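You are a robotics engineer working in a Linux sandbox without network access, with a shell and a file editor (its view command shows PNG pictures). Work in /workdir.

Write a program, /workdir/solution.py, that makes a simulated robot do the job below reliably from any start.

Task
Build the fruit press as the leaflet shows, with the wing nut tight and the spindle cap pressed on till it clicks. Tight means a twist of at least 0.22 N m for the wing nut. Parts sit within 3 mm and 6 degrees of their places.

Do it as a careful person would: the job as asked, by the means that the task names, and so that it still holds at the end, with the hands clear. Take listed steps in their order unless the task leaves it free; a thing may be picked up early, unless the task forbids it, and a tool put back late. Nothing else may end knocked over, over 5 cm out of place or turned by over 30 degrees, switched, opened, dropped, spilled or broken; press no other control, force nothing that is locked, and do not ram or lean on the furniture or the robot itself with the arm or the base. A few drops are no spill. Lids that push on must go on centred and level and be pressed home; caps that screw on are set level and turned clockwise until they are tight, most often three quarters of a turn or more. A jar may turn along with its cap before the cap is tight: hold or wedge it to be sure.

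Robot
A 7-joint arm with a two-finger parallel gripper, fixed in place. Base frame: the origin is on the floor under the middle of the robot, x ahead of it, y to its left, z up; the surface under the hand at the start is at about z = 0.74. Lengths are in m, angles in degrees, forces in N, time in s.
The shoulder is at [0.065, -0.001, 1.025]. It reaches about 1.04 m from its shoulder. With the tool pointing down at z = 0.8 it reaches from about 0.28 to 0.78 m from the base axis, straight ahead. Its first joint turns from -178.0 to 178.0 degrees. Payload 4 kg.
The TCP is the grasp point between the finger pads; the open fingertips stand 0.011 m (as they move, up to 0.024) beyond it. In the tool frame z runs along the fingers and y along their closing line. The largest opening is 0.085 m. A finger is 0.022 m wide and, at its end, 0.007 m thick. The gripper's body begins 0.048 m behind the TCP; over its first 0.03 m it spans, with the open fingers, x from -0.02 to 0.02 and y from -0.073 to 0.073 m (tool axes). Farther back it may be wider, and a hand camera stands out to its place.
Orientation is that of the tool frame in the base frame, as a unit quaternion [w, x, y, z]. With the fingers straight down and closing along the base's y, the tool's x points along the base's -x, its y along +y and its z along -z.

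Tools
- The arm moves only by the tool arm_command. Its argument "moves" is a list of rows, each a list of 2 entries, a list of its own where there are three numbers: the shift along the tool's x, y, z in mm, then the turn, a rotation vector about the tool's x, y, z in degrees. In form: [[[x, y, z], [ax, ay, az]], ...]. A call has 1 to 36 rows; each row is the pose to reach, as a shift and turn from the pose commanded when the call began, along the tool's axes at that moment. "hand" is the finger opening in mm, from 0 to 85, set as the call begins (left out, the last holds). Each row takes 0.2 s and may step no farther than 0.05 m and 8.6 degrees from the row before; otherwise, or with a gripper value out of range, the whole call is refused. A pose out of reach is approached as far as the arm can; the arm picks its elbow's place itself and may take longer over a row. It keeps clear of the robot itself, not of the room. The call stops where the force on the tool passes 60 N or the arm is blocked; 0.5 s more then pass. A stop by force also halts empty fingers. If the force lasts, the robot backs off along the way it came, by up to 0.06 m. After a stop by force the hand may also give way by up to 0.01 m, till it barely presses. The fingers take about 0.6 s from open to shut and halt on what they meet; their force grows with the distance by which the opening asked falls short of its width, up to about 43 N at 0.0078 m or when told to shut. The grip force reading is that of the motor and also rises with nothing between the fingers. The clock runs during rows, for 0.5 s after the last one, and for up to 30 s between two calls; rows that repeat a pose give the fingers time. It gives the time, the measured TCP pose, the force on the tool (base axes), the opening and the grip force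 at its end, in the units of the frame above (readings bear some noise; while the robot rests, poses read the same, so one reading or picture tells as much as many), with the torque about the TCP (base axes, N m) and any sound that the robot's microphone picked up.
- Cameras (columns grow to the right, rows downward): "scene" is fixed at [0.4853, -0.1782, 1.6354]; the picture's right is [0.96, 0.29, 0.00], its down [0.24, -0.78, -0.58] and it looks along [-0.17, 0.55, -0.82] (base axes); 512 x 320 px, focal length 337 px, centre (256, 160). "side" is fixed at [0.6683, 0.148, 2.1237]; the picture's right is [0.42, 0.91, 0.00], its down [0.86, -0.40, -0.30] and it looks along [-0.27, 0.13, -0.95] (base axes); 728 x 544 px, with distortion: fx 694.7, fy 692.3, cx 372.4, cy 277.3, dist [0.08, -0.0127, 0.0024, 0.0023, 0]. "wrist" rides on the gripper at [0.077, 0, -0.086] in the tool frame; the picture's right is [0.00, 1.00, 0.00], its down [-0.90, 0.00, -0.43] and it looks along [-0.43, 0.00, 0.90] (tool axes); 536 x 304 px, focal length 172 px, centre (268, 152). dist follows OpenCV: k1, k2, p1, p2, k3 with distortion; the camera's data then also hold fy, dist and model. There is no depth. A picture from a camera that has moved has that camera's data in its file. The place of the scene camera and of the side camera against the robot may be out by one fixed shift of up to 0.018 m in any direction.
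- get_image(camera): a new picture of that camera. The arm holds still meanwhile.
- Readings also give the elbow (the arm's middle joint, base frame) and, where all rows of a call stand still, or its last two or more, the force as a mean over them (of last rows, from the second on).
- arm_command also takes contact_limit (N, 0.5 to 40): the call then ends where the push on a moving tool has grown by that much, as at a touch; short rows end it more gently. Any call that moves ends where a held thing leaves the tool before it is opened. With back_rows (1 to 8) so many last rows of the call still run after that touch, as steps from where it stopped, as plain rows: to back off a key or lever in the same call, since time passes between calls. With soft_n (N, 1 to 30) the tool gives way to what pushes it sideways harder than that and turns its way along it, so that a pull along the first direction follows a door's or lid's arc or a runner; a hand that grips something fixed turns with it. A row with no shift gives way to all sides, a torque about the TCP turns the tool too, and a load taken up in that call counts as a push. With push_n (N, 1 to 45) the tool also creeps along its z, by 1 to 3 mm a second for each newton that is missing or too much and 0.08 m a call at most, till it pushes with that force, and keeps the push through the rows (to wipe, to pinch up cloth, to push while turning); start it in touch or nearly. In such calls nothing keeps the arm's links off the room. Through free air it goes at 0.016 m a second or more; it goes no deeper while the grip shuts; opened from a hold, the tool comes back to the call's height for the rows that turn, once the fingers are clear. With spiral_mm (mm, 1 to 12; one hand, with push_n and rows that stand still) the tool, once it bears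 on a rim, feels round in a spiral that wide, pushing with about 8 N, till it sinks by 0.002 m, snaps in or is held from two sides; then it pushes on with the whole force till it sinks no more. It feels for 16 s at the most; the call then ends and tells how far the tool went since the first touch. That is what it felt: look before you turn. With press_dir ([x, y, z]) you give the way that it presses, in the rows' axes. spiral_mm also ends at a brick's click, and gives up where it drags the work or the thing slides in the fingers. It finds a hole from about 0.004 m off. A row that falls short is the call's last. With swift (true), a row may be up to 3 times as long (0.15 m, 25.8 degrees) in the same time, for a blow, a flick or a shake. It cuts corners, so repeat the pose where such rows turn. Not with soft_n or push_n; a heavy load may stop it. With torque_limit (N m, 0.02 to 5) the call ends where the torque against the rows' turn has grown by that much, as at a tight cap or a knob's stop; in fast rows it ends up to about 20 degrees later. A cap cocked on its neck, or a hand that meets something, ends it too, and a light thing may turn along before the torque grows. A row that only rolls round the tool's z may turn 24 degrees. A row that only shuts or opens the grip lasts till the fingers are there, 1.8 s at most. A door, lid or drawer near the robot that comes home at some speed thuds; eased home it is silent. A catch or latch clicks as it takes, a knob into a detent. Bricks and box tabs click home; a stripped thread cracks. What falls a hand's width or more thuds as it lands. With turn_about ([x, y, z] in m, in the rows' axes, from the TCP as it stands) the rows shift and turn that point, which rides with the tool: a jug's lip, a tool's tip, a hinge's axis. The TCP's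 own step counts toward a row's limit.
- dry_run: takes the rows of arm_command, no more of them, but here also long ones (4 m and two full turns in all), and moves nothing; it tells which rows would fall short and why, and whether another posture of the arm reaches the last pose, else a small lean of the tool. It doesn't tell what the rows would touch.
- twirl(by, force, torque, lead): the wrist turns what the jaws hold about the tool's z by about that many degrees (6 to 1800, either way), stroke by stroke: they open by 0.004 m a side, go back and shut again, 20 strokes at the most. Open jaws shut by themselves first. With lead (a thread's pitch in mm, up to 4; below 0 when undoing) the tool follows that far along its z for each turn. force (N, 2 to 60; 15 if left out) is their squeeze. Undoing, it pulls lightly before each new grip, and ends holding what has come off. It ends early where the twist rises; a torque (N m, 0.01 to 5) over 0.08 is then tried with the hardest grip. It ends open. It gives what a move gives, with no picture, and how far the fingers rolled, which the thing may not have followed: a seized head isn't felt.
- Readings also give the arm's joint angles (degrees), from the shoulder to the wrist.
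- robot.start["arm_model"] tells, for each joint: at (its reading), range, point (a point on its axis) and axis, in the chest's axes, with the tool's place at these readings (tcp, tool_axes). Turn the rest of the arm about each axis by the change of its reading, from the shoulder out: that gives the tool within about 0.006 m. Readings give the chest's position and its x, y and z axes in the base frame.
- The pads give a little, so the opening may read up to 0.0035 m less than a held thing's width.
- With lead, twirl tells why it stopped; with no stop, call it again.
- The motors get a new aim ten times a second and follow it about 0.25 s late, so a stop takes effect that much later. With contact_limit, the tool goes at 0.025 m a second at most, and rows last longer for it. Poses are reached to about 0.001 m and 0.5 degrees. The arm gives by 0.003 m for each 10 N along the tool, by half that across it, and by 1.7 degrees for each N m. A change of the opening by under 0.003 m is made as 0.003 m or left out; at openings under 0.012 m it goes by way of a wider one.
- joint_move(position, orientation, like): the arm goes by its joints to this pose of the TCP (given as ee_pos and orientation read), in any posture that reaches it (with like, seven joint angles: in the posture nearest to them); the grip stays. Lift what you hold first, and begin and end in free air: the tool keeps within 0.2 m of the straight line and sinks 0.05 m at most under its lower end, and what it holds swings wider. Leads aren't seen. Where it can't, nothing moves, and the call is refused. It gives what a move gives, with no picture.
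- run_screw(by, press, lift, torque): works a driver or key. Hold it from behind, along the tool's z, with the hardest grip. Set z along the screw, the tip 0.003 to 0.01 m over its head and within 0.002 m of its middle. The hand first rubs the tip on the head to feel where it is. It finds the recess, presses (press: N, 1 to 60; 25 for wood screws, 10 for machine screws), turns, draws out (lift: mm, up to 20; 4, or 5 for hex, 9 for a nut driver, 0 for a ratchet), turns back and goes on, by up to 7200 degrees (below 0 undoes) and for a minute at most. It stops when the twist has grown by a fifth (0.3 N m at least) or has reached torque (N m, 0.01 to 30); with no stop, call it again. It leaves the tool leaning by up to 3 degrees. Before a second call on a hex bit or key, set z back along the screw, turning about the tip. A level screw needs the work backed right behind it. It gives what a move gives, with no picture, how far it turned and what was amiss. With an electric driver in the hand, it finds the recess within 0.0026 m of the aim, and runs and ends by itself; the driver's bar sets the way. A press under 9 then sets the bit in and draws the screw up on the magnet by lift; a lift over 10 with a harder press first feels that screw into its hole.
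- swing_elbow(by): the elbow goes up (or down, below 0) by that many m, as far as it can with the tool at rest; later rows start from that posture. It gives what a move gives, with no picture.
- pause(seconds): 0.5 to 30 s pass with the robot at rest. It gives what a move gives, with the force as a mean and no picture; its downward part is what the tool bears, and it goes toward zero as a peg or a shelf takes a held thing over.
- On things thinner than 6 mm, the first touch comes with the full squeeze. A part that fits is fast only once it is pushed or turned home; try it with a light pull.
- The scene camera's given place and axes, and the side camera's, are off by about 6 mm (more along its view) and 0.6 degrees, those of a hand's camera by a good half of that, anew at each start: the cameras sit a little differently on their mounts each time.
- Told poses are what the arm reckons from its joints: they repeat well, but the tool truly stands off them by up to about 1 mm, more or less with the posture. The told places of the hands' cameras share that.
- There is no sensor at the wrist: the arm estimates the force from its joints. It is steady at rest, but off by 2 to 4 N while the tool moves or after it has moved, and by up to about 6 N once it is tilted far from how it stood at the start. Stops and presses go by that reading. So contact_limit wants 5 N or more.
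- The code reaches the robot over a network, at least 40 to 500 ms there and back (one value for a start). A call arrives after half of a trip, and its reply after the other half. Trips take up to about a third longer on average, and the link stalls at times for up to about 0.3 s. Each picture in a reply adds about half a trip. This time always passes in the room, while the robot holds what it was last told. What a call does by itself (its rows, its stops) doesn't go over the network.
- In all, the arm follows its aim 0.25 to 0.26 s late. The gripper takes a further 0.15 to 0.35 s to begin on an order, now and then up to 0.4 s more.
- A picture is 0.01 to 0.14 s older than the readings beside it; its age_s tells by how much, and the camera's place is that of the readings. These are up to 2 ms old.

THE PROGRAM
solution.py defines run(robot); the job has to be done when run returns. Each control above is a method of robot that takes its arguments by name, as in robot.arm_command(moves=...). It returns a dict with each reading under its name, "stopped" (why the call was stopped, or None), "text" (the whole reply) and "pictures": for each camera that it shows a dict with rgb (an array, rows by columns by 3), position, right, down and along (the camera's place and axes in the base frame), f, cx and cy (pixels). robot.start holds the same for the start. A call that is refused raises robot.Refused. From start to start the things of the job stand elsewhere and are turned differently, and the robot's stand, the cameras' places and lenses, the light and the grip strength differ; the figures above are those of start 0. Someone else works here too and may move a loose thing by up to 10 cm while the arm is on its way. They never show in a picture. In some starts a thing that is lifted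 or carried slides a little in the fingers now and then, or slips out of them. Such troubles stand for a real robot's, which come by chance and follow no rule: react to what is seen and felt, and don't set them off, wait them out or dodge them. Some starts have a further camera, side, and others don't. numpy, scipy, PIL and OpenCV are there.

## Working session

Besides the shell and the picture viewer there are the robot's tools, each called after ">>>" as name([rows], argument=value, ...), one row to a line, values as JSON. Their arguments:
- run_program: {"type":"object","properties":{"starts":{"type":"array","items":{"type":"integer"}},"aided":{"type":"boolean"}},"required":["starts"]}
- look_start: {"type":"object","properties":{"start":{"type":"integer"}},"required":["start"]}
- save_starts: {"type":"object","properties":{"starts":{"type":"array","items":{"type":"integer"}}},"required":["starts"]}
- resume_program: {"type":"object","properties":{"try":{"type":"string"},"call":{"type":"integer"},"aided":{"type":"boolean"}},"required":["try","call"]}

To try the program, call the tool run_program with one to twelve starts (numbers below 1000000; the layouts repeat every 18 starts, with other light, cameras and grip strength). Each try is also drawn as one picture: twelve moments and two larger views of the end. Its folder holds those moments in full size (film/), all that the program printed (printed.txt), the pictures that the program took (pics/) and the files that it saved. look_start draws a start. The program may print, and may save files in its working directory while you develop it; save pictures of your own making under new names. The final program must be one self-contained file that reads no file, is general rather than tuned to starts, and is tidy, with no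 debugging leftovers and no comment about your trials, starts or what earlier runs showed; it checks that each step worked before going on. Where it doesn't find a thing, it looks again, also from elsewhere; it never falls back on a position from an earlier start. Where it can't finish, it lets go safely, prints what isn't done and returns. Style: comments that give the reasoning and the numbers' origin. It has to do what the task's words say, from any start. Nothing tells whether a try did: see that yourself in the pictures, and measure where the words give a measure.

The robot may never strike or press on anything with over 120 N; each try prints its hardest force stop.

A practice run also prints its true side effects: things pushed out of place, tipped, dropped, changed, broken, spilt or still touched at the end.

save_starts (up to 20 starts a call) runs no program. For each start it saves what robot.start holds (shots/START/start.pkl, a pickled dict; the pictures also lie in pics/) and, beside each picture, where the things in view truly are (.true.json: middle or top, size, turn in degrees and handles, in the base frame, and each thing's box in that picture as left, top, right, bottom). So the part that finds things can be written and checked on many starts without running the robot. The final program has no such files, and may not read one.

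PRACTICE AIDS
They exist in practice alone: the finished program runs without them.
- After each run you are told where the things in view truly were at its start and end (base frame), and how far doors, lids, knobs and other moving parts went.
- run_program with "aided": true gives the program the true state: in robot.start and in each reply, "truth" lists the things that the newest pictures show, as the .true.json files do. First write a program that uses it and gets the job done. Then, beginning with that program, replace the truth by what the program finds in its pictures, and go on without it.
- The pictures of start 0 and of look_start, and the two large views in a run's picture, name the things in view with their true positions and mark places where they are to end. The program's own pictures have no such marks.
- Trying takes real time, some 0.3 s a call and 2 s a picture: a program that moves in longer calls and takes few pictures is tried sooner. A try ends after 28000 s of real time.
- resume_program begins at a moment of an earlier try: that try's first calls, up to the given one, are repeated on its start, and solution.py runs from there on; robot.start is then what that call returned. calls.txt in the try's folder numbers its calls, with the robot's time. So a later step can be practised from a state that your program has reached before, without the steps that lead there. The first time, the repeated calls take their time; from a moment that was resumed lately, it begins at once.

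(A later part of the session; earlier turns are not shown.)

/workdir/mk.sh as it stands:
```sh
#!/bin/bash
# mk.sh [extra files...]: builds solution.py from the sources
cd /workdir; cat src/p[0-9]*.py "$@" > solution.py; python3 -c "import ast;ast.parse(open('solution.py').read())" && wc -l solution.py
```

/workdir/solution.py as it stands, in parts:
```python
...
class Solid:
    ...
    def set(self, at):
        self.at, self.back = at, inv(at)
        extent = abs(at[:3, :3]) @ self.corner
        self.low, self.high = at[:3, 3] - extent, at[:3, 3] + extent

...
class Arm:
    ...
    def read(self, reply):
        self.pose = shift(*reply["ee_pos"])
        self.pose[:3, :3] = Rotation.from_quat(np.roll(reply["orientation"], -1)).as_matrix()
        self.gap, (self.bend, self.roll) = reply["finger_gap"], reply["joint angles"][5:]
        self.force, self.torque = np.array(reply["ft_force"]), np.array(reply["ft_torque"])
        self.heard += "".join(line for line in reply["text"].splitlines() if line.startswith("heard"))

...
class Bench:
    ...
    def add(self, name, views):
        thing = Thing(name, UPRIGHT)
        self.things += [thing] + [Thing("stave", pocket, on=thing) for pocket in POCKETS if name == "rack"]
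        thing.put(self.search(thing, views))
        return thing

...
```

```bash
cd /workdir; cat src/p3*
```

```text
# --------------------------------------------------------------------------------------- vision

def ramp(v, zero, one):
    return np.clip((v - zero) / (one - zero), 0, 1)


def colour_maps(rgb, patch):
    """How much each pixel looks like each material, from 0 to 1.

    Light and colour cast vary, so colours are log ratios against the bench's wood.  The limits
    lie midway between what the materials and the bench show.  patch is a piece of the bench,
    in px, that is much larger than a stave.
    """
    log = np.log(cv2.GaussianBlur(rgb.astype(np.float32), (0, 0), 0.6) + 8)
    tones = np.stack([log[..., 0] - log[..., 1], log[..., 1] - log[..., 2], log[..., 1]], -1)
    orange = (abs(tones - (0.29, 0.6, 5.0)) < (0.17, 0.3, 0.8)).all(-1)
    bench = np.median(tones[orange], 0) if orange.sum() > 3000 else (0.29, 0.45, 5.0)
    red, yellow, light = np.moveaxis(tones - bench, -1, 0)
    # In a bright picture the bench's red is clipped, and is then taken to be like the rest of it.
    # If its green is clipped too, only the blue tells it from white.
    glaring, bench_red = rgb[..., 0] > 247, 0.32 * yellow - 0.15 * light
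    if (orange & ~glaring).sum() > 3000:
        red = red - np.median((red - bench_red)[orange & ~glaring])
    red = np.where(glaring & (rgb[..., 1] < 250) & (abs(yellow) < 0.17), bench_red, red)
    maps = {
        "red": ramp(red - yellow, 0.5, 0.75) * ramp(red, -0.05, 0.1) * ramp(light, -2.6, -2.2),
        "black": np.maximum(ramp(light, -0.5, -0.9) * ramp(red + yellow, 0.15, -0.15), ramp(light, -1.4, -1.8) * ramp(red, 0.5, 0.35)),
        "wood": ramp(red, 0.08, 0.2) * ramp(red, 0.8, 0.6) * ramp(yellow, -0.28, -0.15) * ramp(light, -0.05, -0.35),
        "pale": ramp(red + yellow, -0.22, -0.38) * ramp(red, -0.08, -0.16) * ramp(light, -0.8, -0.5) * ramp(yellow - ~glaring, -0.22, -0.3),
        "yellow": ramp(yellow - 2 * red, 0.25, 0.5) * ramp(yellow, -0.05, 0.15),
        "bench": ramp(np.hypot(red, 0.7 * yellow), 0.24, 0.14) * ramp(light, -1.0, -0.6),
    }
    # Oak that faces the light is only 0.055 ruddier than the bench round it.  Shadows and grain
    # change this mix of the three tones least, by about 0.01.
    timber = ramp(red, -0.16, -0.1) * ramp(yellow - 0.2 * red, -0.28, -0.18) * ramp(red - yellow, 0.6, 0.45) * ramp(light, -2.6, -2.2)
    ruddy, usual = cv2.GaussianBlur(red - bench_red, (0, 0), 0.7), 0
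    for limit in (0.08, 0.03, 0.03):
        weight = timber * (ruddy - usual < limit)
        usual = cv2.blur(ruddy * weight, (patch, patch)) / (cv2.blur(weight, (patch, patch)) + 0.05)
    maps["wood"] = np.maximum(maps["wood"], timber * ramp(ruddy - usual, 0.015, 0.04))
    gleam = ramp(red, -0.08, -0.16) * ramp(light, 0.05, 0.25) * ramp(yellow - red, -0.15, 0)
    mirrored_bench = ramp(yellow - red, 0.08, 0.25) * ramp(yellow, 0.25, 0.4)
    maps["brass"] = np.max([maps["yellow"], gleam, mirrored_bench], 0)
    return {name: m.astype(np.float32) for name, m in maps.items()}


def sample(image, uv, method=cv2.INTER_LINEAR):
    """The image's values at any array of pixel positions; 0 outside it."""
    flat = uv.reshape(-1, 2).astype(np.float32)
    rows = np.pad(flat, ((0, -len(flat) % 1024), (0, 0))).reshape(-1, 1024, 2)
    values = cv2.remap(image, rows, None, method)
    return values.reshape(-1, *image.shape[2:])[:len(flat)].reshape(uv.shape[:-1] + image.shape[2:])


class View:
    """One picture of the wrist camera, with where the camera and the hand were."""

    def __init__(self, picture, tool, gap, mount):
        self.rgb, self.tool, self.gap = np.asarray(picture["rgb"]), tool, gap
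        self.told = shift(*picture["position"])
        axes = np.array([picture[k] for k in ("right", "down", "along")], float).T
        self.told[:3, :3] = Rotation.from_matrix(axes).as_matrix()
        self.focal = np.array([picture["f"], picture.get("fy", picture["f"])])
        self.centre = np.array([picture["cx"], picture["cy"]]) - 0.5   # told from the pixel's corner
        self.linear = ((self.rgb / 255.0) ** 2.2).astype(np.float32)   # edges blur evenly in linear light
        self.colours, self.kept = colour_maps(self.rgb, int(0.12 * picture["f"] / (self.told[2, 3] - BENCH))), {}
        self.hand = placed(hand_in_view(gap), tool)
        self.remount(mount)
        self.clear = cv2.erode(self.free_of(self.hand), np.ones((9, 9)), borderValue=0)

    def remount(self, mount):
        """mount: how the camera really sits against where it is told to be."""
        self.pose = self.told @ nudge(mount)
        self.eye = self.pose[:3, 3]

    def project(self, points):
        q = (points - self.eye) @ self.pose[:3, :3]
        return self.focal * q[..., :2] / np.maximum(q[..., 2:], 1e-3) + self.centre

    def rays(self, uv):
        return np.c_[(uv - self.centre) / self.focal, np.ones(len(uv))] @ self.pose[:3, :3].T

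    def free_of(self, solids):
        """1 for the pixels outside the solids' outlines, 0 for those inside."""
        free = np.ones(self.rgb.shape[:2], np.float32)
        for solid in solids:
            corners = solid.surface(0.05)
            corners = corners[(corners - self.eye) @ self.pose[:3, 2] > 0.01]
            if len(corners):
                cv2.fillConvexPoly(free, cv2.convexHull(self.project(corners).round().astype(np.int32)), 0)
        return free

    def expect(self, solids, colour):
        """What the known solids leave to be explained.  Per pixel: how far along the camera's axis
        the first of them is (10 m for none), likeness to the colour, and whether that tells anything."""
        size = self.rgb.shape[1::-1]
        depth, telling = np.full(size[::-1], 10, np.float32), np.ones(size[::-1], np.float32)
        for solid in solids:
            uv = self.project(grid(*zip(solid.low, solid.high)))
            (left, top), (right, bottom) = (np.clip(a, 0, size).astype(int) for a in (uv.min(0), uv.max(0) + 1))
            box = np.s_[top:bottom, left:right]
            meets = solid.meets(self.eye, self.rays(grid(np.arange(left, right), np.arange(top, bottom)))).reshape(right - left, bottom - top).T
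            telling[box][meets < depth[box]] = solid.colour not in (colour, None)   # steel and print show any colour
            depth[box] = np.minimum(depth[box], meets)
        seen = self.colours[colour]
        if colour == "wood":   # before something known, oak need not differ from the bench
            seen = np.maximum(seen, self.colours["bench"] * (cv2.dilate(depth, np.ones((5, 5))) < 10))
        return depth, seen, cv2.erode(telling, np.ones((3, 3)))

    def probe_map(self, colour, known=()):
        """Per pixel: likeness to the colour, likeness to the bench, and being neither the hand
        nor one of the known solids."""
        free = self.clear * self.free_of(known)
        return np.dstack([self.colours[colour] * free, self.colours["bench"] * free, free])

    def slopes(self):
        """Per pixel, the products xx, xy and yy of the colours' relative slopes."""
        if "slopes" not in self.kept:
            log = np.log(cv2.GaussianBlur(self.linear, (0, 0), 0.8) + 0.01)
            dy, dx = np.gradient(log, axis=(0, 1))
            self.kept["slopes"] = np.dstack([(a * b).mean(2) for a, b in ((dx, dx), (dx, dy), (dy, dy))])
        return self.kept["slopes"]

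    def edges(self, solids, around):
        """Points on the solids' edges that this picture shows, and the edges' directions."""
        step = max(0.002, 2.5 * norm(solids[0].at[:3, 3] - self.eye) / self.focal[0])   # some 2.5 px
        points, along = (np.vstack(a) for a in zip(*[s.edges(self.eye, step) for s in solids]))
        uv = self.project(points)
        keep = ((uv > 6) & (uv < np.array(self.rgb.shape[1::-1]) - 7)).all(1)
        keep &= norm(self.project(points + 0.001 * along) - uv, axis=1) > 0.1   # not seen end-on
        keep[keep] = ~hidden(points[keep], self.eye, solids + around + self.hand)
        return points[keep], along[keep]

    def across(self, points, along):
        uv = self.project(points)
        run = self.project(points + 1e-4 * along) - uv
        return uv, run[:, ::-1] * (-1, 1) / norm(run, axis=1)[:, None]

    def contrast(self, uv, normal, offsets):
        """Relative change of colour over 1.5 px along the normals, at offsets 0.5 px apart."""
        line = np.arange(offsets[0] - 0.75, offsets[-1] + 1, 0.5)[:, None] * normal[:, None] + uv[:, None]
        side = normal[:, None, ::-1] * (-0.6, 0.6)
        profile = sum(sample(self.linear, line + s * side, cv2.INTER_CUBIC) for s in (-1, 1)) / 2
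        return norm(profile[:, 3:] - profile[:, :-3], axis=2), norm(profile, axis=2)

    def snap(self, points, along, span):
        """For each edge point, the clearest edge of the picture within span px across it."""
        uv, normal = self.across(points, along)
        offsets = np.arange(-span - 0.5, span + 0.75, 0.5)
        change, level = self.contrast(uv, normal, offsets)
        before, here, after = change[:, :-2], change[:, 1:-1], change[:, 2:]
        strength = here / (np.maximum(level[:, 1:-4], level[:, 4:-1]) + 0.01) * (here >= before) * (here > after)
        best = (strength * np.exp(-0.5 * (offsets[1:-1] / span) ** 2)).argmax(1)
        a, b, c, strength = (m[np.arange(len(uv)), best] for m in (before, here, after, strength))
        offset = offsets[1:-1][best] + np.clip(0.25 * (a - c) / np.minimum(a - 2 * b + c, -1e-9), -0.5, 0.5)
        # wood grain and noise stay under a contrast of 0.1
        return uv + offset[:, None] * normal, normal, ramp(strength, 0.06, 0.25)


def solve(misses, x, spread, scale, worth):
    """A few steps of robust least squares.  misses(x) gives px errors and their weights; spread
    is how far each unknown is believed to lie from 0, and scale the error that counts as large.
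    Points of one edge err alike, so all together count as no more than worth separate ones."""
    for _ in range(3):
        error, weight = misses(x)
        slope = np.stack([(misses(x + 0.01 * d)[0] - error) / 0.01 for d in np.diag(spread) if d.any()], 1)
        weight = weight / (1 + (error / scale) ** 2) * min(1, worth / len(error)) / 0.5 ** 2   # a point is good to 0.5 px
        free = spread > 0
        normal = slope.T @ (slope * weight[:, None]) + np.eye(free.sum())
        x = x.copy()
        x[free] -= spread[free] * np.linalg.solve(normal, slope.T @ (weight * error) + x[free] / spread[free])
    error, weight = misses(x)
    return x, np.mean((weight > 0.3) & (abs(error) < 0.7))


def fit(views, shape, T, spread, around=(), pivot=None, spans=(3, 2, 1.5)):
    """Moves a thing from the pose T till its edges lie on the pictures' edges.

    spread tells how far it may be off along and about the axes of the frame pivot.
    Gives the pose and the share of its visible edges that were matched.
    """
    pivot = shift(*T[:3, 3]) if pivot is None else pivot
    local, spread, x, share = inv(pivot) @ T, np.array(spread, float), np.zeros(6), 0.0
    for span in spans:
        now = pivot @ nudge(x) @ local
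        matches = []
        for view in views:
            points, along = view.edges(placed(shape, now), list(around))
            if len(points) > 5:
                matches.append((view, carry(inv(now), points), *view.snap(points, along, span)))
        if not matches:
            return T, 0.0

        def misses(x):
            pose = pivot @ nudge(x) @ local
            error = [((v.project(carry(pose, p)) - uv) * n).sum(1) for v, p, uv, n, _ in matches]
            return np.concatenate(error), np.concatenate([m[4] for m in matches])

        x, share = solve(misses, x, spread, span / 4, 40 * len(matches))
    return pivot @ nudge(x) @ local, share


def align(views, shape, T, tries, around=()):
    """Of the poses in tries, all near T, the one that lays the most edge points on edges.
    It brings a thing close enough for fit()."""
    score = np.zeros(len(tries))
    for view in views:
        points, along = view.edges(placed(shape, T), list(around))
        if len(points) > 5:
            points, along = (a[::1 + len(a) // 150] for a in (points, along))
            normal = view.across(points, along)[1]
            tried = carry(inv(T), points) @ tries[:, :3, :3].transpose(0, 2, 1) + tries[:, None, :3, 3]
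            slopes = sample(view.slopes(), view.project(tried))
            energy = (slopes * np.c_[normal[:, 0] ** 2, 2 * normal.prod(1), normal[:, 1] ** 2]).sum(-1)
            strength = np.sqrt(np.maximum(energy, 0))
            score += (strength / (strength + 0.12)).sum(1)
    return tries[score.argmax()] if score.any() else T


def variants(T, pivot, *axes):
    """T, moved along and about the axes of the frame pivot by all mixes of the six lists of values."""
    return pivot @ nudges(grid(*map(np.atleast_1d, axes))) @ inv(pivot) @ T


def nearby(T, reach, turn=0.0, middle=None):
    """Poses round T: level shifts up to reach, with turns up to turn about the vertical through middle."""
    shifts = np.linspace(-reach, reach, 13)
    return variants(T, shift(*(T[:3, 3] if middle is None else middle)), shifts, shifts, 0, 0, 0, np.linspace(-turn, turn, 13 if turn else 1))


def refit(views, shape, T, tries, spread, around=(), pivot=None):
    """Fits a thing from T, or from one of the poses in tries if that matches clearly better."""
    stayed, moved = (fit(views, shape, P, spread, around, pivot) for P in (T, align(views, shape, T, tries, around)))
    return moved if moved[1] > stayed[1] + 0.08 else stayed


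STAND_MARKS = [socket(s) for s in SLOTS] + [Tube(r, 0.04, SLOT_MOUTH, hollow=True) for r in (0.048, 0.070)]
SPINDLE_END = Tube(0.005, 0.19, SPINDLE_TOP)


def calibrate(views, T):
    """Finds how the camera sits on its mount, and the stand's pose, from views all round it."""
    stand = SHAPES["stand"]
    # At first every view places the stand for itself, as they disagree by the mount's error.
    poses = [align([v], STAND_MARKS, T, nearby(T, 0.010, 6), placed(stand, T)) for v in views]
    poses = [fit([v], STAND_MARKS, P, (0.004,) * 3 + (0, 0, 4), placed(stand, P))[0] for v, P in zip(views, poses)]
    # The mount is stated to be off by some 3 mm and 0.35 degrees.
    spread, x = np.array([0.003] * 3 + [0.4] * 3 + [0.01, 0.01, 0.0003, 0.05, 0.05, 5]), np.zeros(12)
    for stage, (span, scale) in enumerate(((2, 5), (2, 1), (3, 1), (3, 0.7), (2, 0.5), (1.5, 0.4))):
        # The spindle's end is much nearer than the slots, which tells a shift from a turn.
        marks, matches = STAND_MARKS + [SPINDLE_END] * (stage > 1), []
        for view, pose in zip(views, poses):
            points, along = view.edges(placed(marks, pose), placed(stand, pose))
            if len(points) > 5:
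                matches.append((view, carry(inv(pose), points), *view.snap(points, along, span)))

        def misses(x):
            error = []
            for view, points, uv, normal, _ in matches:
                view.remount(x[:6])
                error.append(((view.project(carry(T @ nudge(x[6:]), points)) - uv) * normal).sum(1))
< truncated lines 262-293 >
...ight[:, 2] / norm(sight, axis=1)) ** 4   # steep views hide least
            on, off = on / (on[:, 2:] + 1e-6), off / (off[:, 2:] + 1e-6)
            total += weight * (on[:, 0] * (0.6 + 0.4 * off[:, 1]) - 0.7 * off[:, 0])
            weights += weight
        return total / (weights + 0.03)

    if turns is None and not is_round(shape, UPRIGHT):
        turns = steps(0, 180, np.degrees(0.007 / size))
        middles = [sample(cv2.blur(m[..., 0], (5, 5)), v.project(places + level * Z)) for v, m in zip(views, maps)]
        places = places[np.max(middles, 0) > 0.15]
    turns = np.array([0.0] if turns is None else turns)
    if not len(places):
        return []
    # A few probes at every place first, then all of them where those look promising.
    rough = np.max([score(places, a, 12) for a in turns[::3]], 0)
    places = places[np.argsort(-rough)[:1000]]
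    scores = np.array([score(places, a, 60) for a in turns])
    angles, scores, found = turns[scores.argmax(0)], scores.max(0), []
    while len(found) < 8 and scores.max() > 0.1:
        best = scores.argmax()
        found.append(shift(*places[best]) @ spin(Z, angles[best]))
        scores[norm(places - places[best], axis=1) < 0.01 + 0.6 * norm(inside[:, :2], axis=1).max()] = 0
    return found


def likeness(views, shape, T, around=()):
    """How well a thing's outline holds its colour in and leaves it out beside, up to 1."""
    solids = placed(shape, T)
    coloured = painted(solids)
    skin, tally = np.vstack([s.surface(0.01) for s in coloured]), np.zeros((2, 3))
    before = list(around) + [s for s in solids if s.at[2, 3] > skin[:, 2].max()]
    for view in views:
        uv = view.project(skin)
        low, high = np.maximum(uv.min(0) - 8, 0), np.minimum(uv.max(0) + 8, view.rgb.shape[1::-1])
        if (high - low < 10).any():
            continue
        axes = [np.arange(a, b, 1 + (high - low).max() // 90) for a, b in zip(low, high)]
        uv, size = grid(*axes), [len(a) for a in axes]
        rays, depths = view.rays(uv), norm(skin - view.eye, axis=1)
        rays /= norm(rays, axis=1)[:, None]
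        mask = hidden(view.eye + rays * (depths.max() + 0.001), view.eye, coloured).reshape(size).astype(np.uint8)
        inside = cv2.erode(mask, np.ones((2, 2))).ravel() > 0
        beside = (cv2.dilate(mask, np.ones((9, 9))) > cv2.dilate(mask, np.ones((3, 3)))).ravel()
        values = sample(view.probe_map(shape[0].colour), uv)
        # Pixels tell nothing where something else is in front, or where the colour is to be seen anyway.
        others = in_sight(before, view.eye, rays)
        meets = np.array([np.full(len(uv), 10)] + [s.meets(view.eye, rays) for s in others])
        alike = np.uint8([0] + [s.colour in (shape[0].colour, None) for s in others])
        if shape[0].colour == "wood":
            backed = cv2.erode((meets.min(0) < 10).astype(np.uint8).reshape(size), np.ones((5, 5))).ravel()
            values[:, 0] = np.maximum(values[:, 0], values[:, 1] * backed)
        anyway = cv2.dilate(alike[meets.argmin(0)].reshape(size), np.ones((3, 3))).ravel()
        values[(meets.min(0) < depths.mean()) | (anyway > 0)] = 0
        tally += values[inside].sum(0), values[beside].sum(0)
    (on, _, seen), (off, bench, near) = tally
    return on / (seen + 10) * (0.7 + 0.3 * bench / (near + 10)) - off / (near + 10)


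def settle(views, shape, T, around=(), reach=0.006):
    """Refines the rough pose of a thing on the bench.  Gives the pose and a score: the mean of
    how well its edges and its colours match."""
    size, middle = max(s.bound + norm(s.at[:2, 3]) for s in shape), (T @ shape[0].at)[:3, 3]
    turn = 0 if is_round(shape, T) else min(15, np.degrees(4 * reach / size))
    T = align(views, shape, T, nearby(T, reach, turn, middle), around)
    T, share = fit(views, shape, T, (0.004, 0.004, 0, 0, 0, 4 * bool(turn)), around, shift(*middle))
    return T, (share + likeness(views, shape, T, around)) / 2


def find_spout(views, T, step, around=()):
    """The stand's slots repeat every 30 degrees and are faint from afar.  Its spout tells how it
    is turned; that is tried in steps from the pose T."""
    tray, spout = placed(SHAPES["stand"][:3], T), SHAPES["stand"][3:4]
    return max((T @ spin(Z, a) for a in range(0, 360, step)), key=lambda P: likeness(views, spout, P, tray + list(around)))


def find_leaflet(views, places, turns):
    """The leaflet is too big to be seen whole.  Gives the pose in which the most of its outline
    is white just inside and not white just outside."""
    face = SHAPES["leaflet"][0]
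    rim = grid(ticks(-1, 0.2, 0.15), ticks(-1, 1, 0.15), [0])
    rim = rim[(abs(rim) > 0.99).any(1)]
    inner, outer = (carry(face.at, rim * (face.half + margin)) for margin in (-0.01, 0.01))
    scores = np.zeros((len(turns), len(places)))
    for view in views:
        probes = view.probe_map("pale")
        for row, angle in zip(scores, turns):
            on, off = (sample(probes, view.project(carry(spin(Z, angle), p) + places[:, None])) for p in (inner, outer))
            row += ((on[..., 0] - off[..., 0]) * on[..., 2] * off[..., 2]).sum(1)
    turn, place = np.unravel_index(scores.argmax(), scores.shape)
    return shift(*places[place]) @ spin(Z, turns[turn])


class Evidence:
    """Where in space the pictures show a part's colour that no known thing accounts for.
    It finds a part however it has fallen."""

    def __init__(self, views, name, known, near, reach):
        self.views, self.name, self.shape, self.known = views, name, SHAPES[name], known
        self.rng, self.cell = np.random.default_rng(0), max(0.002, reach / 60)
        self.low, high = (near[0] - reach, near[1] - reach, BENCH - 0.006), (near[0] + reach, near[1] + reach, BENCH + 0.245)
        axes = [np.arange(a, b, self.cell) for a, b in zip(self.low, high)]
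        self.places = grid(*[ticks(a[0], a[-1], 0.004) for a in axes[:2]], [BENCH])
        self.cells = grid(*axes).reshape(*map(len, axes), 3)
        self.colour = self.vote(self.shape[0].colour)
        self.taken = self.cells[..., 2] < BENCH - 0.001
        for solid in known:
            box = tuple(slice(*np.searchsorted(a, (b, c))) for a, b, c in zip(axes, solid.low, solid.high))
            self.taken[box] |= solid.distance(self.cells[box]) < -0.001
        self.room = distance_transform_edt(~self.taken) * self.cell
        # Probes in the part's frame: in its coloured solids, 6 mm outside them, and on its skin.
        space = self.rng.uniform(skin_of(name).min(0) - 0.01, skin_of(name).max(0) + 0.01, (20000, 3))
        away = np.min([s.distance(space) for s in painted(self.shape)], 0)
        self.inside, self.beside = space[away < -0.001][:50], space[abs(away - 0.006) < 0.002][:50]
        self.skin, self.middle = self.rng.choice(skin_of(name), 50), self.inside.mean(0)
        self.levers = np.radians(np.sqrt(self.inside.var(0) @ (1 - np.eye(3))))   # m per degree about each axis

    def vote(self, colour):
        """Per cell: 1 if all pictures show the colour there, 0 if none can tell, -1 if they show another."""
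        votes, witnesses, square = 0.0, 1, np.ones((3, 3))
        for view in self.views:
            depth, coloured, telling = view.expect(self.known, colour)
            coloured = ramp(coloured, 0.1, 0.6)
            vote = coloured * cv2.erode(telling, square) - 1.5 * (1 - cv2.dilate(coloured, square))
            maps = sample(np.dstack([vote, cv2.erode(depth, square) * view.clear]), view.project(self.cells), cv2.INTER_NEAREST)
            seen = (self.cells - view.eye) @ view.pose[:3, 2] < maps[..., 1]
            votes, witnesses = votes + maps[..., 0] * seen, witnesses + seen
        return np.clip(1.25 * votes / witnesses, -1, 1)

    def at(self, values, poses, probes):
        """Per pose, the values at the probes."""
        index = np.rint((probes @ poses[:, :3, :3].transpose(0, 2, 1) + poses[:, None, :3, 3] - self.low) / self.cell)
        return values.ravel()[np.ravel_multi_index(np.moveaxis(index.astype(int), -1, 0), values.shape, mode="clip")]

    def promise(self, poses):
        """Good poses fill the coloured space, have no more of it all round, and rest on
        something without reaching into it."""
        return (self.at(self.colour, poses, self.inside).mean(1) - 0.7 * self.at(self.colour, poses, self.beside).clip(0).mean(1)
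                - 2 * self.at(self.taken, poses, 0.8 * self.skin + 0.2 * self.middle).mean(1)
                - ramp(self.at(self.room, poses, self.skin).min(1), 0.005, 0.025))

    def jiggled(self, poses, step, lie=None):
        """Each of the poses, moved at random by about step.  With lie, they turn about the vertical only."""
        moves = self.rng.normal(0, step, (len(poses), 6)) / np.r_[1, 1, 1, self.levers]
        if lie is not None:
            moves[:, 3:] = np.outer(moves[:, 3:] @ lie[2, :3], lie[2, :3])
        return poses @ shift(*self.middle) @ nudges(moves) @ shift(*-self.middle)

    def rough_poses(self, count, lie=None):
        """Random poses on the coloured cells, improved step by step.  Gives the best that differ."""
        seeds, n = self.cells[(self.colour > 0.3) & ~self.taken & (self.room < 0.06)], 40000
        if not len(seeds):
            return []
        poses = np.tile(np.eye(4), (n, 1, 1))
        poses[:, :3, :3] = (Rotation.random(n, self.rng).as_matrix() if lie is None else
                            Rotation.from_rotvec(np.outer(self.rng.uniform(-np.pi, np.pi, n), Z)).as_matrix() @ lie[:3, :3])
        poses[:, :3, 3] = self.rng.choice(seeds, n) - (poses[:, :3, :3] @ self.rng.choice(self.inside, n)[..., None])[..., 0]
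        poses = poses[np.argsort(-self.promise(poses))[:400 if lie is None else 150]]
        for step in np.geomspace(9 * self.levers.max() + 0.001, 0.0005, 14):
            tried = np.array([poses] + [self.jiggled(poses, step, lie) for _ in range(19)])
            scores = self.promise(tried.reshape(-1, 4, 4)).reshape(20, -1)
            poses, scores = tried[scores.argmax(0), np.arange(len(poses))], scores.max(0)
        found, outline = [], KDTree(skin_of(self.name))
        for T in poses[np.argsort(-scores)[:(scores > 0).sum()]]:
            if len(found) < count and all(outline.query(carry(inv(P) @ T, self.skin))[0].max() > 0.004 for P in found):
                found.append(T)
        return found

    def judge(self, T, share, seated=False):
        """The score of a fitted pose.  It takes edges and colour alike to score well."""
        score = np.sqrt(share * max(0, likeness(self.views, self.shape, T, self.known)))
        score *= ramp(self.at(self.colour, T[None], self.inside).mean(), -0.2, 0.4)
        if seated:   # a seat holds a part in just this pose, which makes it likelier
            return max(score + 0.22, share - 0.25)
        # Known things may have been shoved a few mm by the fall.
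        points = carry(T, skin_of(self.name, 0.004))
        room = min([points[:, 2].min() - BENCH] + [s.distance(points).min() + 0.003 for s in self.known
                                                   if (s.low < points.max(0) + 0.01).all() and (s.high > points.min(0) - 0.01).all()])
        return score - 0.3 * ramp(-room, 0.001, 0.008) - 0.3 * ramp(room, 0.006, 0.015)

    def fit_freely(self, T):
        T, share = fit(self.views, self.shape, T, (0.003,) * 3 + (8,) * 3, self.known, shift(*carry(T, self.middle)), (3, 3, 2, 1.5))
        return self.judge(T, share), T

    def fit_level(self, T):
        """Fits a part that lies level.  Lying squarely is likelier than any other one pose."""
        height, middle = carry(T, skin_of(self.name))[:, 2].min() - BENCH, carry(T, self.middle)
        on_bench, shifts = height < 0.007, ticks(-0.004, 0.004, 0.001)
        T = raised(T, -height * on_bench)
        tries = variants(T, shift(*middle), shifts, shifts, 0 if on_bench else 1.5 * shifts, 0, 0, ticks(-8, 8, 2))
        spread = (0.003, 0.003, 0, 0, 0, 8) if on_bench else (0.003, 0.003, 0.003, 1, 1, 8)
        T, share = fit(self.views, self.shape, align(self.views, self.shape, T, tries, self.known), spread, self.known, shift(*middle))
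        return self.judge(T, share) + 0.04, T

    def outlined_stave(self):
        """The score and pose of a stave that lies on its face, by the edges of its top alone: in
        full light that may have just the bench's colour."""
        cell, (thick, wide, long) = 0.0015, STAVE
        axes = [np.arange(a, b, cell) for a, b in zip(self.places[0, :2], self.places[-1, :2])]
        plane = grid(*axes, [BENCH + thick]).reshape(*map(len, axes), 3)
        slopes, free, found = [], [], []
        for view in self.views:   # laid onto that plane, the pictures agree only in edges at its height
            uv = view.project(plane)
            slopes.append(np.stack(np.gradient(np.log(cv2.GaussianBlur(sample(view.linear, uv).sum(2), (0, 0), 0.8) + 0.03)), -1))
            free.append(sample(cv2.erode(view.clear * view.free_of(self.known), np.ones((5, 5))), uv))
        offsets = grid(*[cell * np.arange(-36, 37)] * 2).reshape(73, 73, 2)
        for angle in range(0, 180, 3):
            along, across, clarity = toward(angle)[:2], toward(angle + 90)[:2], 1.0
            for normal, span, run, length in ((across, wide, along, long), (along, long, across, wide)):
                edge = (np.log(abs(slopes @ normal).clip(0.02, 0.1) / 0.02) * free).sum(0) / (np.sum(free, 0) + 0.5)
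                for side in (span / 2, -span / 2):
                    line = (1 - abs(offsets @ normal - side) / cell).clip(0) * (abs(offsets @ run) < 0.45 * length)
                    clarity = clarity * (cv2.filter2D(edge, -1, line / line.sum(), borderType=cv2.BORDER_CONSTANT) + 0.1)
            found.append((clarity.max(), plane.reshape(-1, 3)[clarity.argmax()], angle))
        clarity, top, angle = max(found, key=first)
        T = shift(*top - thick * Z) @ spin(Z, angle) @ LIES["stave"][0]
        T, share = fit(self.views, self.shape, T, (0.003, 0.003, 0, 0, 0, 8), self.known, shift(*top))
        # A stave has a clarity over 1.5 and a share over 0.7.  A pose that its colour bears out counts for more.
        return min(clarity / 3, share - 0.15, 0.52), T

    def poses(self, hunches=()):
        """Scores and poses, best first."""
        found = [self.fit_freely(T) for T in self.rough_poses(12) + list(hunches)]
        for _ in range(3 * bool(found)):   # an edge is easily taken for its neighbour, so the best fit is shaken
            found += [self.fit_freely(T) for T in self.jiggled(np.array([max(found, key=first)[1]] * 8), 0.002)]
        for lie in LIES[self.name]:
            poses = self.rough_poses(4, lie) + [T @ lie for T in spot(self.views, placed(self.shape, lie), self.places, self.known)[:4]]
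            found += [self.fit_level(T) for T in poses]
        if self.name == "stave":
            found.append(self.outlined_stave())
        return sorted(found, key=first, reverse=True)
```

```bash
cd /workdir; ./mk.sh; python3 -m pyflakes solution.py 2>&1 | head; python3 - <<'E'
import ast,re,collections
s=open('solution.py').read(); t=ast.parse(s)
names=set()
for n in ast.walk(t):
    if isinstance(n,(ast.FunctionDef,ast.ClassDef)): names.add(n.name)
    if isinstance(n,ast.Name) and isinstance(n.ctx,ast.Store): names.add(n.id)
    if isinstance(n,ast.Attribute) and isinstance(n.ctx,ast.Store): names.add(n.attr)
    if isinstance(n,ast.arg): names.add(n.arg)
print([n for n in names if len(re.findall(r'\b%s\b'%n,s))<2])
# unused locals / params
for f in ast.walk(t):
    if isinstance(f,ast.FunctionDef):
        st={n.id for n in ast.walk(f) if isinstance(n,ast.Name) and isinstance(n.ctx,ast.Store)}|{a.arg for a in f.args.args}
        ld={n.id for n in ast.walk(f) if isinstance(n,ast.Name) and isinstance(n.ctx,ast.Load)}
        if st-ld-{'_','self'}: print(f.name,st-ld-{'_','self'})
L=[len(l) for l in s.split('\n')]; print({k:sum(x>k for x in L) for k in (100,120,130,140,150)})
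E
awk 'length>130 {print FILENAME":"FNR": "$0}' src/*.py | cut -c5-
```

```text
2128 solution.py
python3.13: No module named pyflakes
[]
find_leaflet {'row'}
local_edges {'eye'}
{100: 204, 120: 55, 130: 20, 140: 8, 150: 1}
p3_vision.py:27:         "black": np.maximum(ramp(light, -0.5, -0.9) * ramp(red + yellow, 0.15, -0.15), ramp(light, -1.4, -1.8) * ramp(red, 0.5, 0.35)),
p3_vision.py:29:         "pale": ramp(red + yellow, -0.22, -0.38) * ramp(red, -0.08, -0.16) * ramp(light, -0.8, -0.5) * ramp(yellow - ~glaring, -0.22, -0.3),
p3_vision.py:35:     timber = ramp(red, -0.16, -0.1) * ramp(yellow - 0.2 * red, -0.28, -0.18) * ramp(red - yellow, 0.6, 0.45) * ramp(light, -2.6, -2.2)
p3_vision.py:102:             meets = solid.meets(self.eye, self.rays(grid(np.arange(left, right), np.arange(top, bottom)))).reshape(right - left, bottom - top).T
p3_vision.py:228:     return variants(T, shift(*(T[:3, 3] if middle is None else middle)), shifts, shifts, 0, 0, 0, np.linspace(-turn, turn, 13 if turn else 1))
p3_vision.py:469:                                                    if (s.low < points.max(0) + 0.01).all() and (s.high > points.min(0) - 0.01).all()])
p3_vision.py:473:         T, share = fit(self.views, self.shape, T, (0.003,) * 3 + (8,) * 3, self.known, shift(*carry(T, self.middle)), (3, 3, 2, 1.5))
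p3_vision.py:483:         T, share = fit(self.views, self.shape, align(self.views, self.shape, T, tries, self.known), spread, self.known, shift(*middle))
p3_vision.py:518:             poses = self.rough_poses(4, lie) + [T @ lie for T in spot(self.views, placed(self.shape, lie), self.places, self.known)[:4]]
p4_arm.py:167:         return self.send([self.in_reach(shift(*np.multiply(offset, s)) @ start) for s in ticks(0, 1, step / norm(offset))[1:]], **limits)
p4_arm.py:182:         self.order(self.robot.joint_move, T, position=T[:3, 3].tolist(), orientation=quaternion.tolist(), like=[azimuth, 20, 0, 80, 0, 80, 0])
p5_bench.py:161:         points = np.vstack(hand_skin(arm.gap, arm.gap if opening is None else opening) + ([carry(part.local, skin_of(part.name, 0.005))] if part else []))
p6_plan.py:25:     return [hold_at(0.022, (0.011 * np.cos(np.radians(p)) - 0.002 + max(0, 0.0002 * p), 0, 0.081), p * side, 90 - 90 * side, 0.014, 0.06 * abs(p))
p6_plan.py:40:     return [Hold(hand_at(point, heading, pitch) @ shift(side, 0, depth - fingertip(width)), width, min(width + 0.012, 0.085), cost)
p6_plan.py:79:     "collar": Part(0.171, axial_holds(0.032, 0.002, (-10, 0, 10, 20), 0.05), pinches(0.032, *on_axis(0.005)), flips=either_end("collar")),
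p6_plan.py:81:                 pinches(0.024, *on_axis(0.008)) + pinches(0.058, *on_axis(0.018), heading=90) + pinches(0.007, (0.022, 0, 0.017), (-0.022, 0, 0.017)),
p6_plan.py:188:                     known[key] = self.placing(part.name, hold, place, solids, best.cost - cost), self.arm.posture(place.pose @ hold.tool).roll
p6_plan.py:219:         lies = [lie @ spin(Z, a) for lie in LIES[name] for a in PARTS[name].turns if a == 0 or a % 90 == 0 and abs(lie[2, 2]) < 0.5]
p6_plan.py:263:             if self.passes(part, [s * offset + 0.003 * Z for s in ticks(0, 1, 0.125)] + [offset + z * Z for z in ticks(0.003, 0.06, 0.006)]):
p7_job.py:167:             stopped = arm.send([start @ spin(Z, a) @ shift(z=THREAD * max(a, 0) / 360) for a in ticks(0, angle, step)[1:]], **limits)
```

```bash
cd /workdir; awk 'length>120 && length<=130 {print FILENAME":"FNR": "$0}' src/*.py | cut -c5-; sed -n 262,293p src/p3_vision.py
```

```text
p2_shapes.py:35:     "rack": [Box((0.264, 0.053, RACK_TOP), shift(z=RACK_TOP / 2), "pale")] + [socket(p, RACK_TOP - RACK_FLOOR) for p in POCKETS],
p2_shapes.py:40:     "block": [Box((0.080, 0.032, 0.020), shift(z=0.010), "wood"), mouth(0.0065, shift(z=0.020)), mouth(0.0065, spin(X, 180))],
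p3_vision.py:167:         weight = weight / (1 + (error / scale) ** 2) * min(1, worth / len(error)) / 0.5 ** 2   # a point is good to 0.5 px
p3_vision.py:365:     return max((T @ spin(Z, a) for a in range(0, 360, step)), key=lambda P: likeness(views, spout, P, tray + list(around)))
p3_vision.py:392:         self.low, high = (near[0] - reach, near[1] - reach, BENCH - 0.006), (near[0] + reach, near[1] + reach, BENCH + 0.245)
p3_vision.py:416:             maps = sample(np.dstack([vote, cv2.erode(depth, square) * view.clear]), view.project(self.cells), cv2.INTER_NEAREST)
p3_vision.py:429:         return (self.at(self.colour, poses, self.inside).mean(1) - 0.7 * self.at(self.colour, poses, self.beside).clip(0).mean(1)
p3_vision.py:447:                             Rotation.from_rotvec(np.outer(self.rng.uniform(-np.pi, np.pi, n), Z)).as_matrix() @ lie[:3, :3])
p3_vision.py:448:         poses[:, :3, 3] = self.rng.choice(seeds, n) - (poses[:, :3, :3] @ self.rng.choice(self.inside, n)[..., None])[..., 0]
p3_vision.py:495:             slopes.append(np.stack(np.gradient(np.log(cv2.GaussianBlur(sample(view.linear, uv).sum(2), (0, 0), 0.8) + 0.03)), -1))
p3_vision.py:504:                     clarity = clarity * (cv2.filter2D(edge, -1, line / line.sum(), borderType=cv2.BORDER_CONSTANT) + 0.1)
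p4_arm.py:121:         return [shift(*(A + (B - A) * s)[:3, 3] + 4 * s * (1 - s) * np.array(bow)) @ spin(lean_a + (lean_b - lean_a) * s)
p5_bench.py:78:         return cv2.dilate(heights, cv2.getStructuringElement(cv2.MORPH_ELLIPSE, (2 * round(margin / self.CELL) + 1,) * 2))
p5_bench.py:105:         return [t for t in self.things if t not in but and t.on not in but + (self.arm,) and not (t.lost and t.name in PARTS)]
p5_bench.py:133:         every = [(rack, pocket) for rack in self.named("rack") for pocket in POCKETS] + [(self.stand, slot) for slot in SLOTS]
p5_bench.py:134:         return [(host, seat) for host, seat in every if all(t is but or apart(t.local, seat) > 0.008 for t in self.riders(host))]
p5_bench.py:264:         facing, places = bearing(T[:3, 3]), self.places(0.012)   # the leaflet stands behind the stand and faces the robot
p5_bench.py:339:             if movable and norm((thing.middle - near)[:2]) < 0.2 and not self.follow(thing, views) and thing is self.stand:
p5_bench.py:351:         areas, best = [part.middle, self.stand.middle] + [0.6 * toward(a) for a in (20, 45, 70, 90, 0)], (0.3, None, None)
p6_plan.py:39:     pads = (0, 0.009, 0), (0, 0.004, 1), (0.007, 0.004, 1.5), (-0.007, 0.004, 1.5), (0.008, 0.0025, 2.5), (-0.008, 0.0025, 2.5)
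p6_plan.py:72:                   pinches(0.022, *on_axis(0.085, 0.068, 0.048)) + pinches(0.010, *on_axis(0.085, 0.068, 0.048), heading=90),
p6_plan.py:74:     "hoop": Part(0.124, hoop_holds(), pinches(0.016, (0, 0.0605, 0.012), (0, -0.0605, 0.012)), entry=BASKET_TOP, release=0.008),
p6_plan.py:77:                   pinches(0.032, (0, 0, 0.01), (0.028, 0, 0.01), (-0.028, 0, 0.01)) + pinches(0.080, (0, 0, 0.01), heading=90),
p6_plan.py:83:     "cap": Part(0.205, axial_holds(0.021, 0.0025, (-10, 0, 10, 20), 0.05), pinches(0.021, *on_axis(0.008)), driven=0.0015),
p6_plan.py:125:     cost += 0.3 * max(0, 25 - bend) + max(0, 12 - bend) + 0.4 * max(0, 15 - least_bend)   # a straight wrist swings wildly
p6_plan.py:126:     cost += 40 * max(0, 0.28 - norm((T[:3, 3] - WRIST_TO_TCP * T[:3, 2] - arm.shoulder)[:2]))   # so does one near the base
p6_plan.py:127:     return cost if cost > HOPELESS else cost + 4 * lean(T) + 1.5 * lean(raised(T, guided)) + 0.02 * lean(raised(T, rise))
p6_plan.py:174:             cost += 8 * ramp(hidden(carry(hover, skin_of(name, 0.02)), carry(hover @ hold.tool, CAMERA), solids).mean(), 0.1, 0.6)
p6_plan.py:181:         for cost, hold, same, *_ in sorted((plan for hold in holds for plan in self.takings(part, hold, solids)), key=first):
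p6_plan.py:197:         return [Place(self.bench.stand, raised(seat, kind.driven) @ spin(Z, a), kind.entry - kind.low - kind.driven, kind.release)
p6_plan.py:216:         spots = np.array([radius * toward(a) + BENCH * Z for radius in ticks(0.42, 0.62, 0.02) for a in range(0, 100, 3)])
p6_plan.py:229:                 more = quarters * (10.5 + part.attempts) + (self.stooping(name, seat, solids) if quarters == 1 else 3 * quarters)
p6_plan.py:284:                 tip = np.r_[(middle + aside * side + behind * way)[:2], BENCH + 0.003 + 0.011 * np.sin(np.radians(abs(pitch)))]
p7_job.py:102:         T, share = refit([view], part.shape, part.pose, tries, (0.0004, 0.0004, 0.001, 0.3, 1.5, 0.3), self.bench.solids(), pads)
p7_job.py:267:             buried = inside and (plan.taking > 1.5 * AWKWARD or self.bench.has_plate() and local[:, 2].max() < BASKET_TOP)
            return np.concatenate(error), np.concatenate([m[4] for m in matches])

        x, share = solve(misses, x, spread, scale, np.inf)
        poses = [T @ nudge(x[6:])] * len(views)
    return x[:6], poses[0], share


def is_round(shape, T):
    return all(isinstance(s, Tube) for s in painted(shape)) and tilt_of(T) % 179 < 1


def spot(views, shape, places, known, turns=None):
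    """The eight likeliest poses of an upright thing among places on the bench, by its colour alone."""
    solids = painted(shape)
    colour, size = solids[0].colour, max(s.bound + norm(s.at[:2, 3]) for s in solids)
    step = max(0.003, size / 14)
    inside = np.vstack([s.surface(step) for s in solids])
    inside = inside[~hidden(inside, 10 * Z, solids)]
    level = np.median(inside[:, 2])
    beside = grid(*[ticks(-size - 0.02, size + 0.02, step)] * 2, [level])
    away = KDTree(np.vstack([s.surface(0.002) for s in solids])[:, :2]).query(beside[:, :2])[0]
    beside = beside[(away > 0.005) & (away < 0.007 + step)]
    inside, beside = (p[np.random.default_rng(0).permutation(len(p))[:60]] for p in (inside, beside))
    maps = [view.probe_map(colour, known) for view in views]

    def score(places, angle, n):
        total, weights = np.zeros(len(places)), np.zeros(len(places))
        for view, probes in zip(views, maps):
            on, off = (sample(probes, view.project(carry(spin(Z, angle), p[:n]) + places[:, None])).mean(1)
                       for p in (inside, beside))
            sight = view.eye - places
            weight = ramp(on[:, 2], 0.5, 0.9) * (sight[:, 2] / norm(sight, axis=1)) ** 4   # steep views hide least
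```

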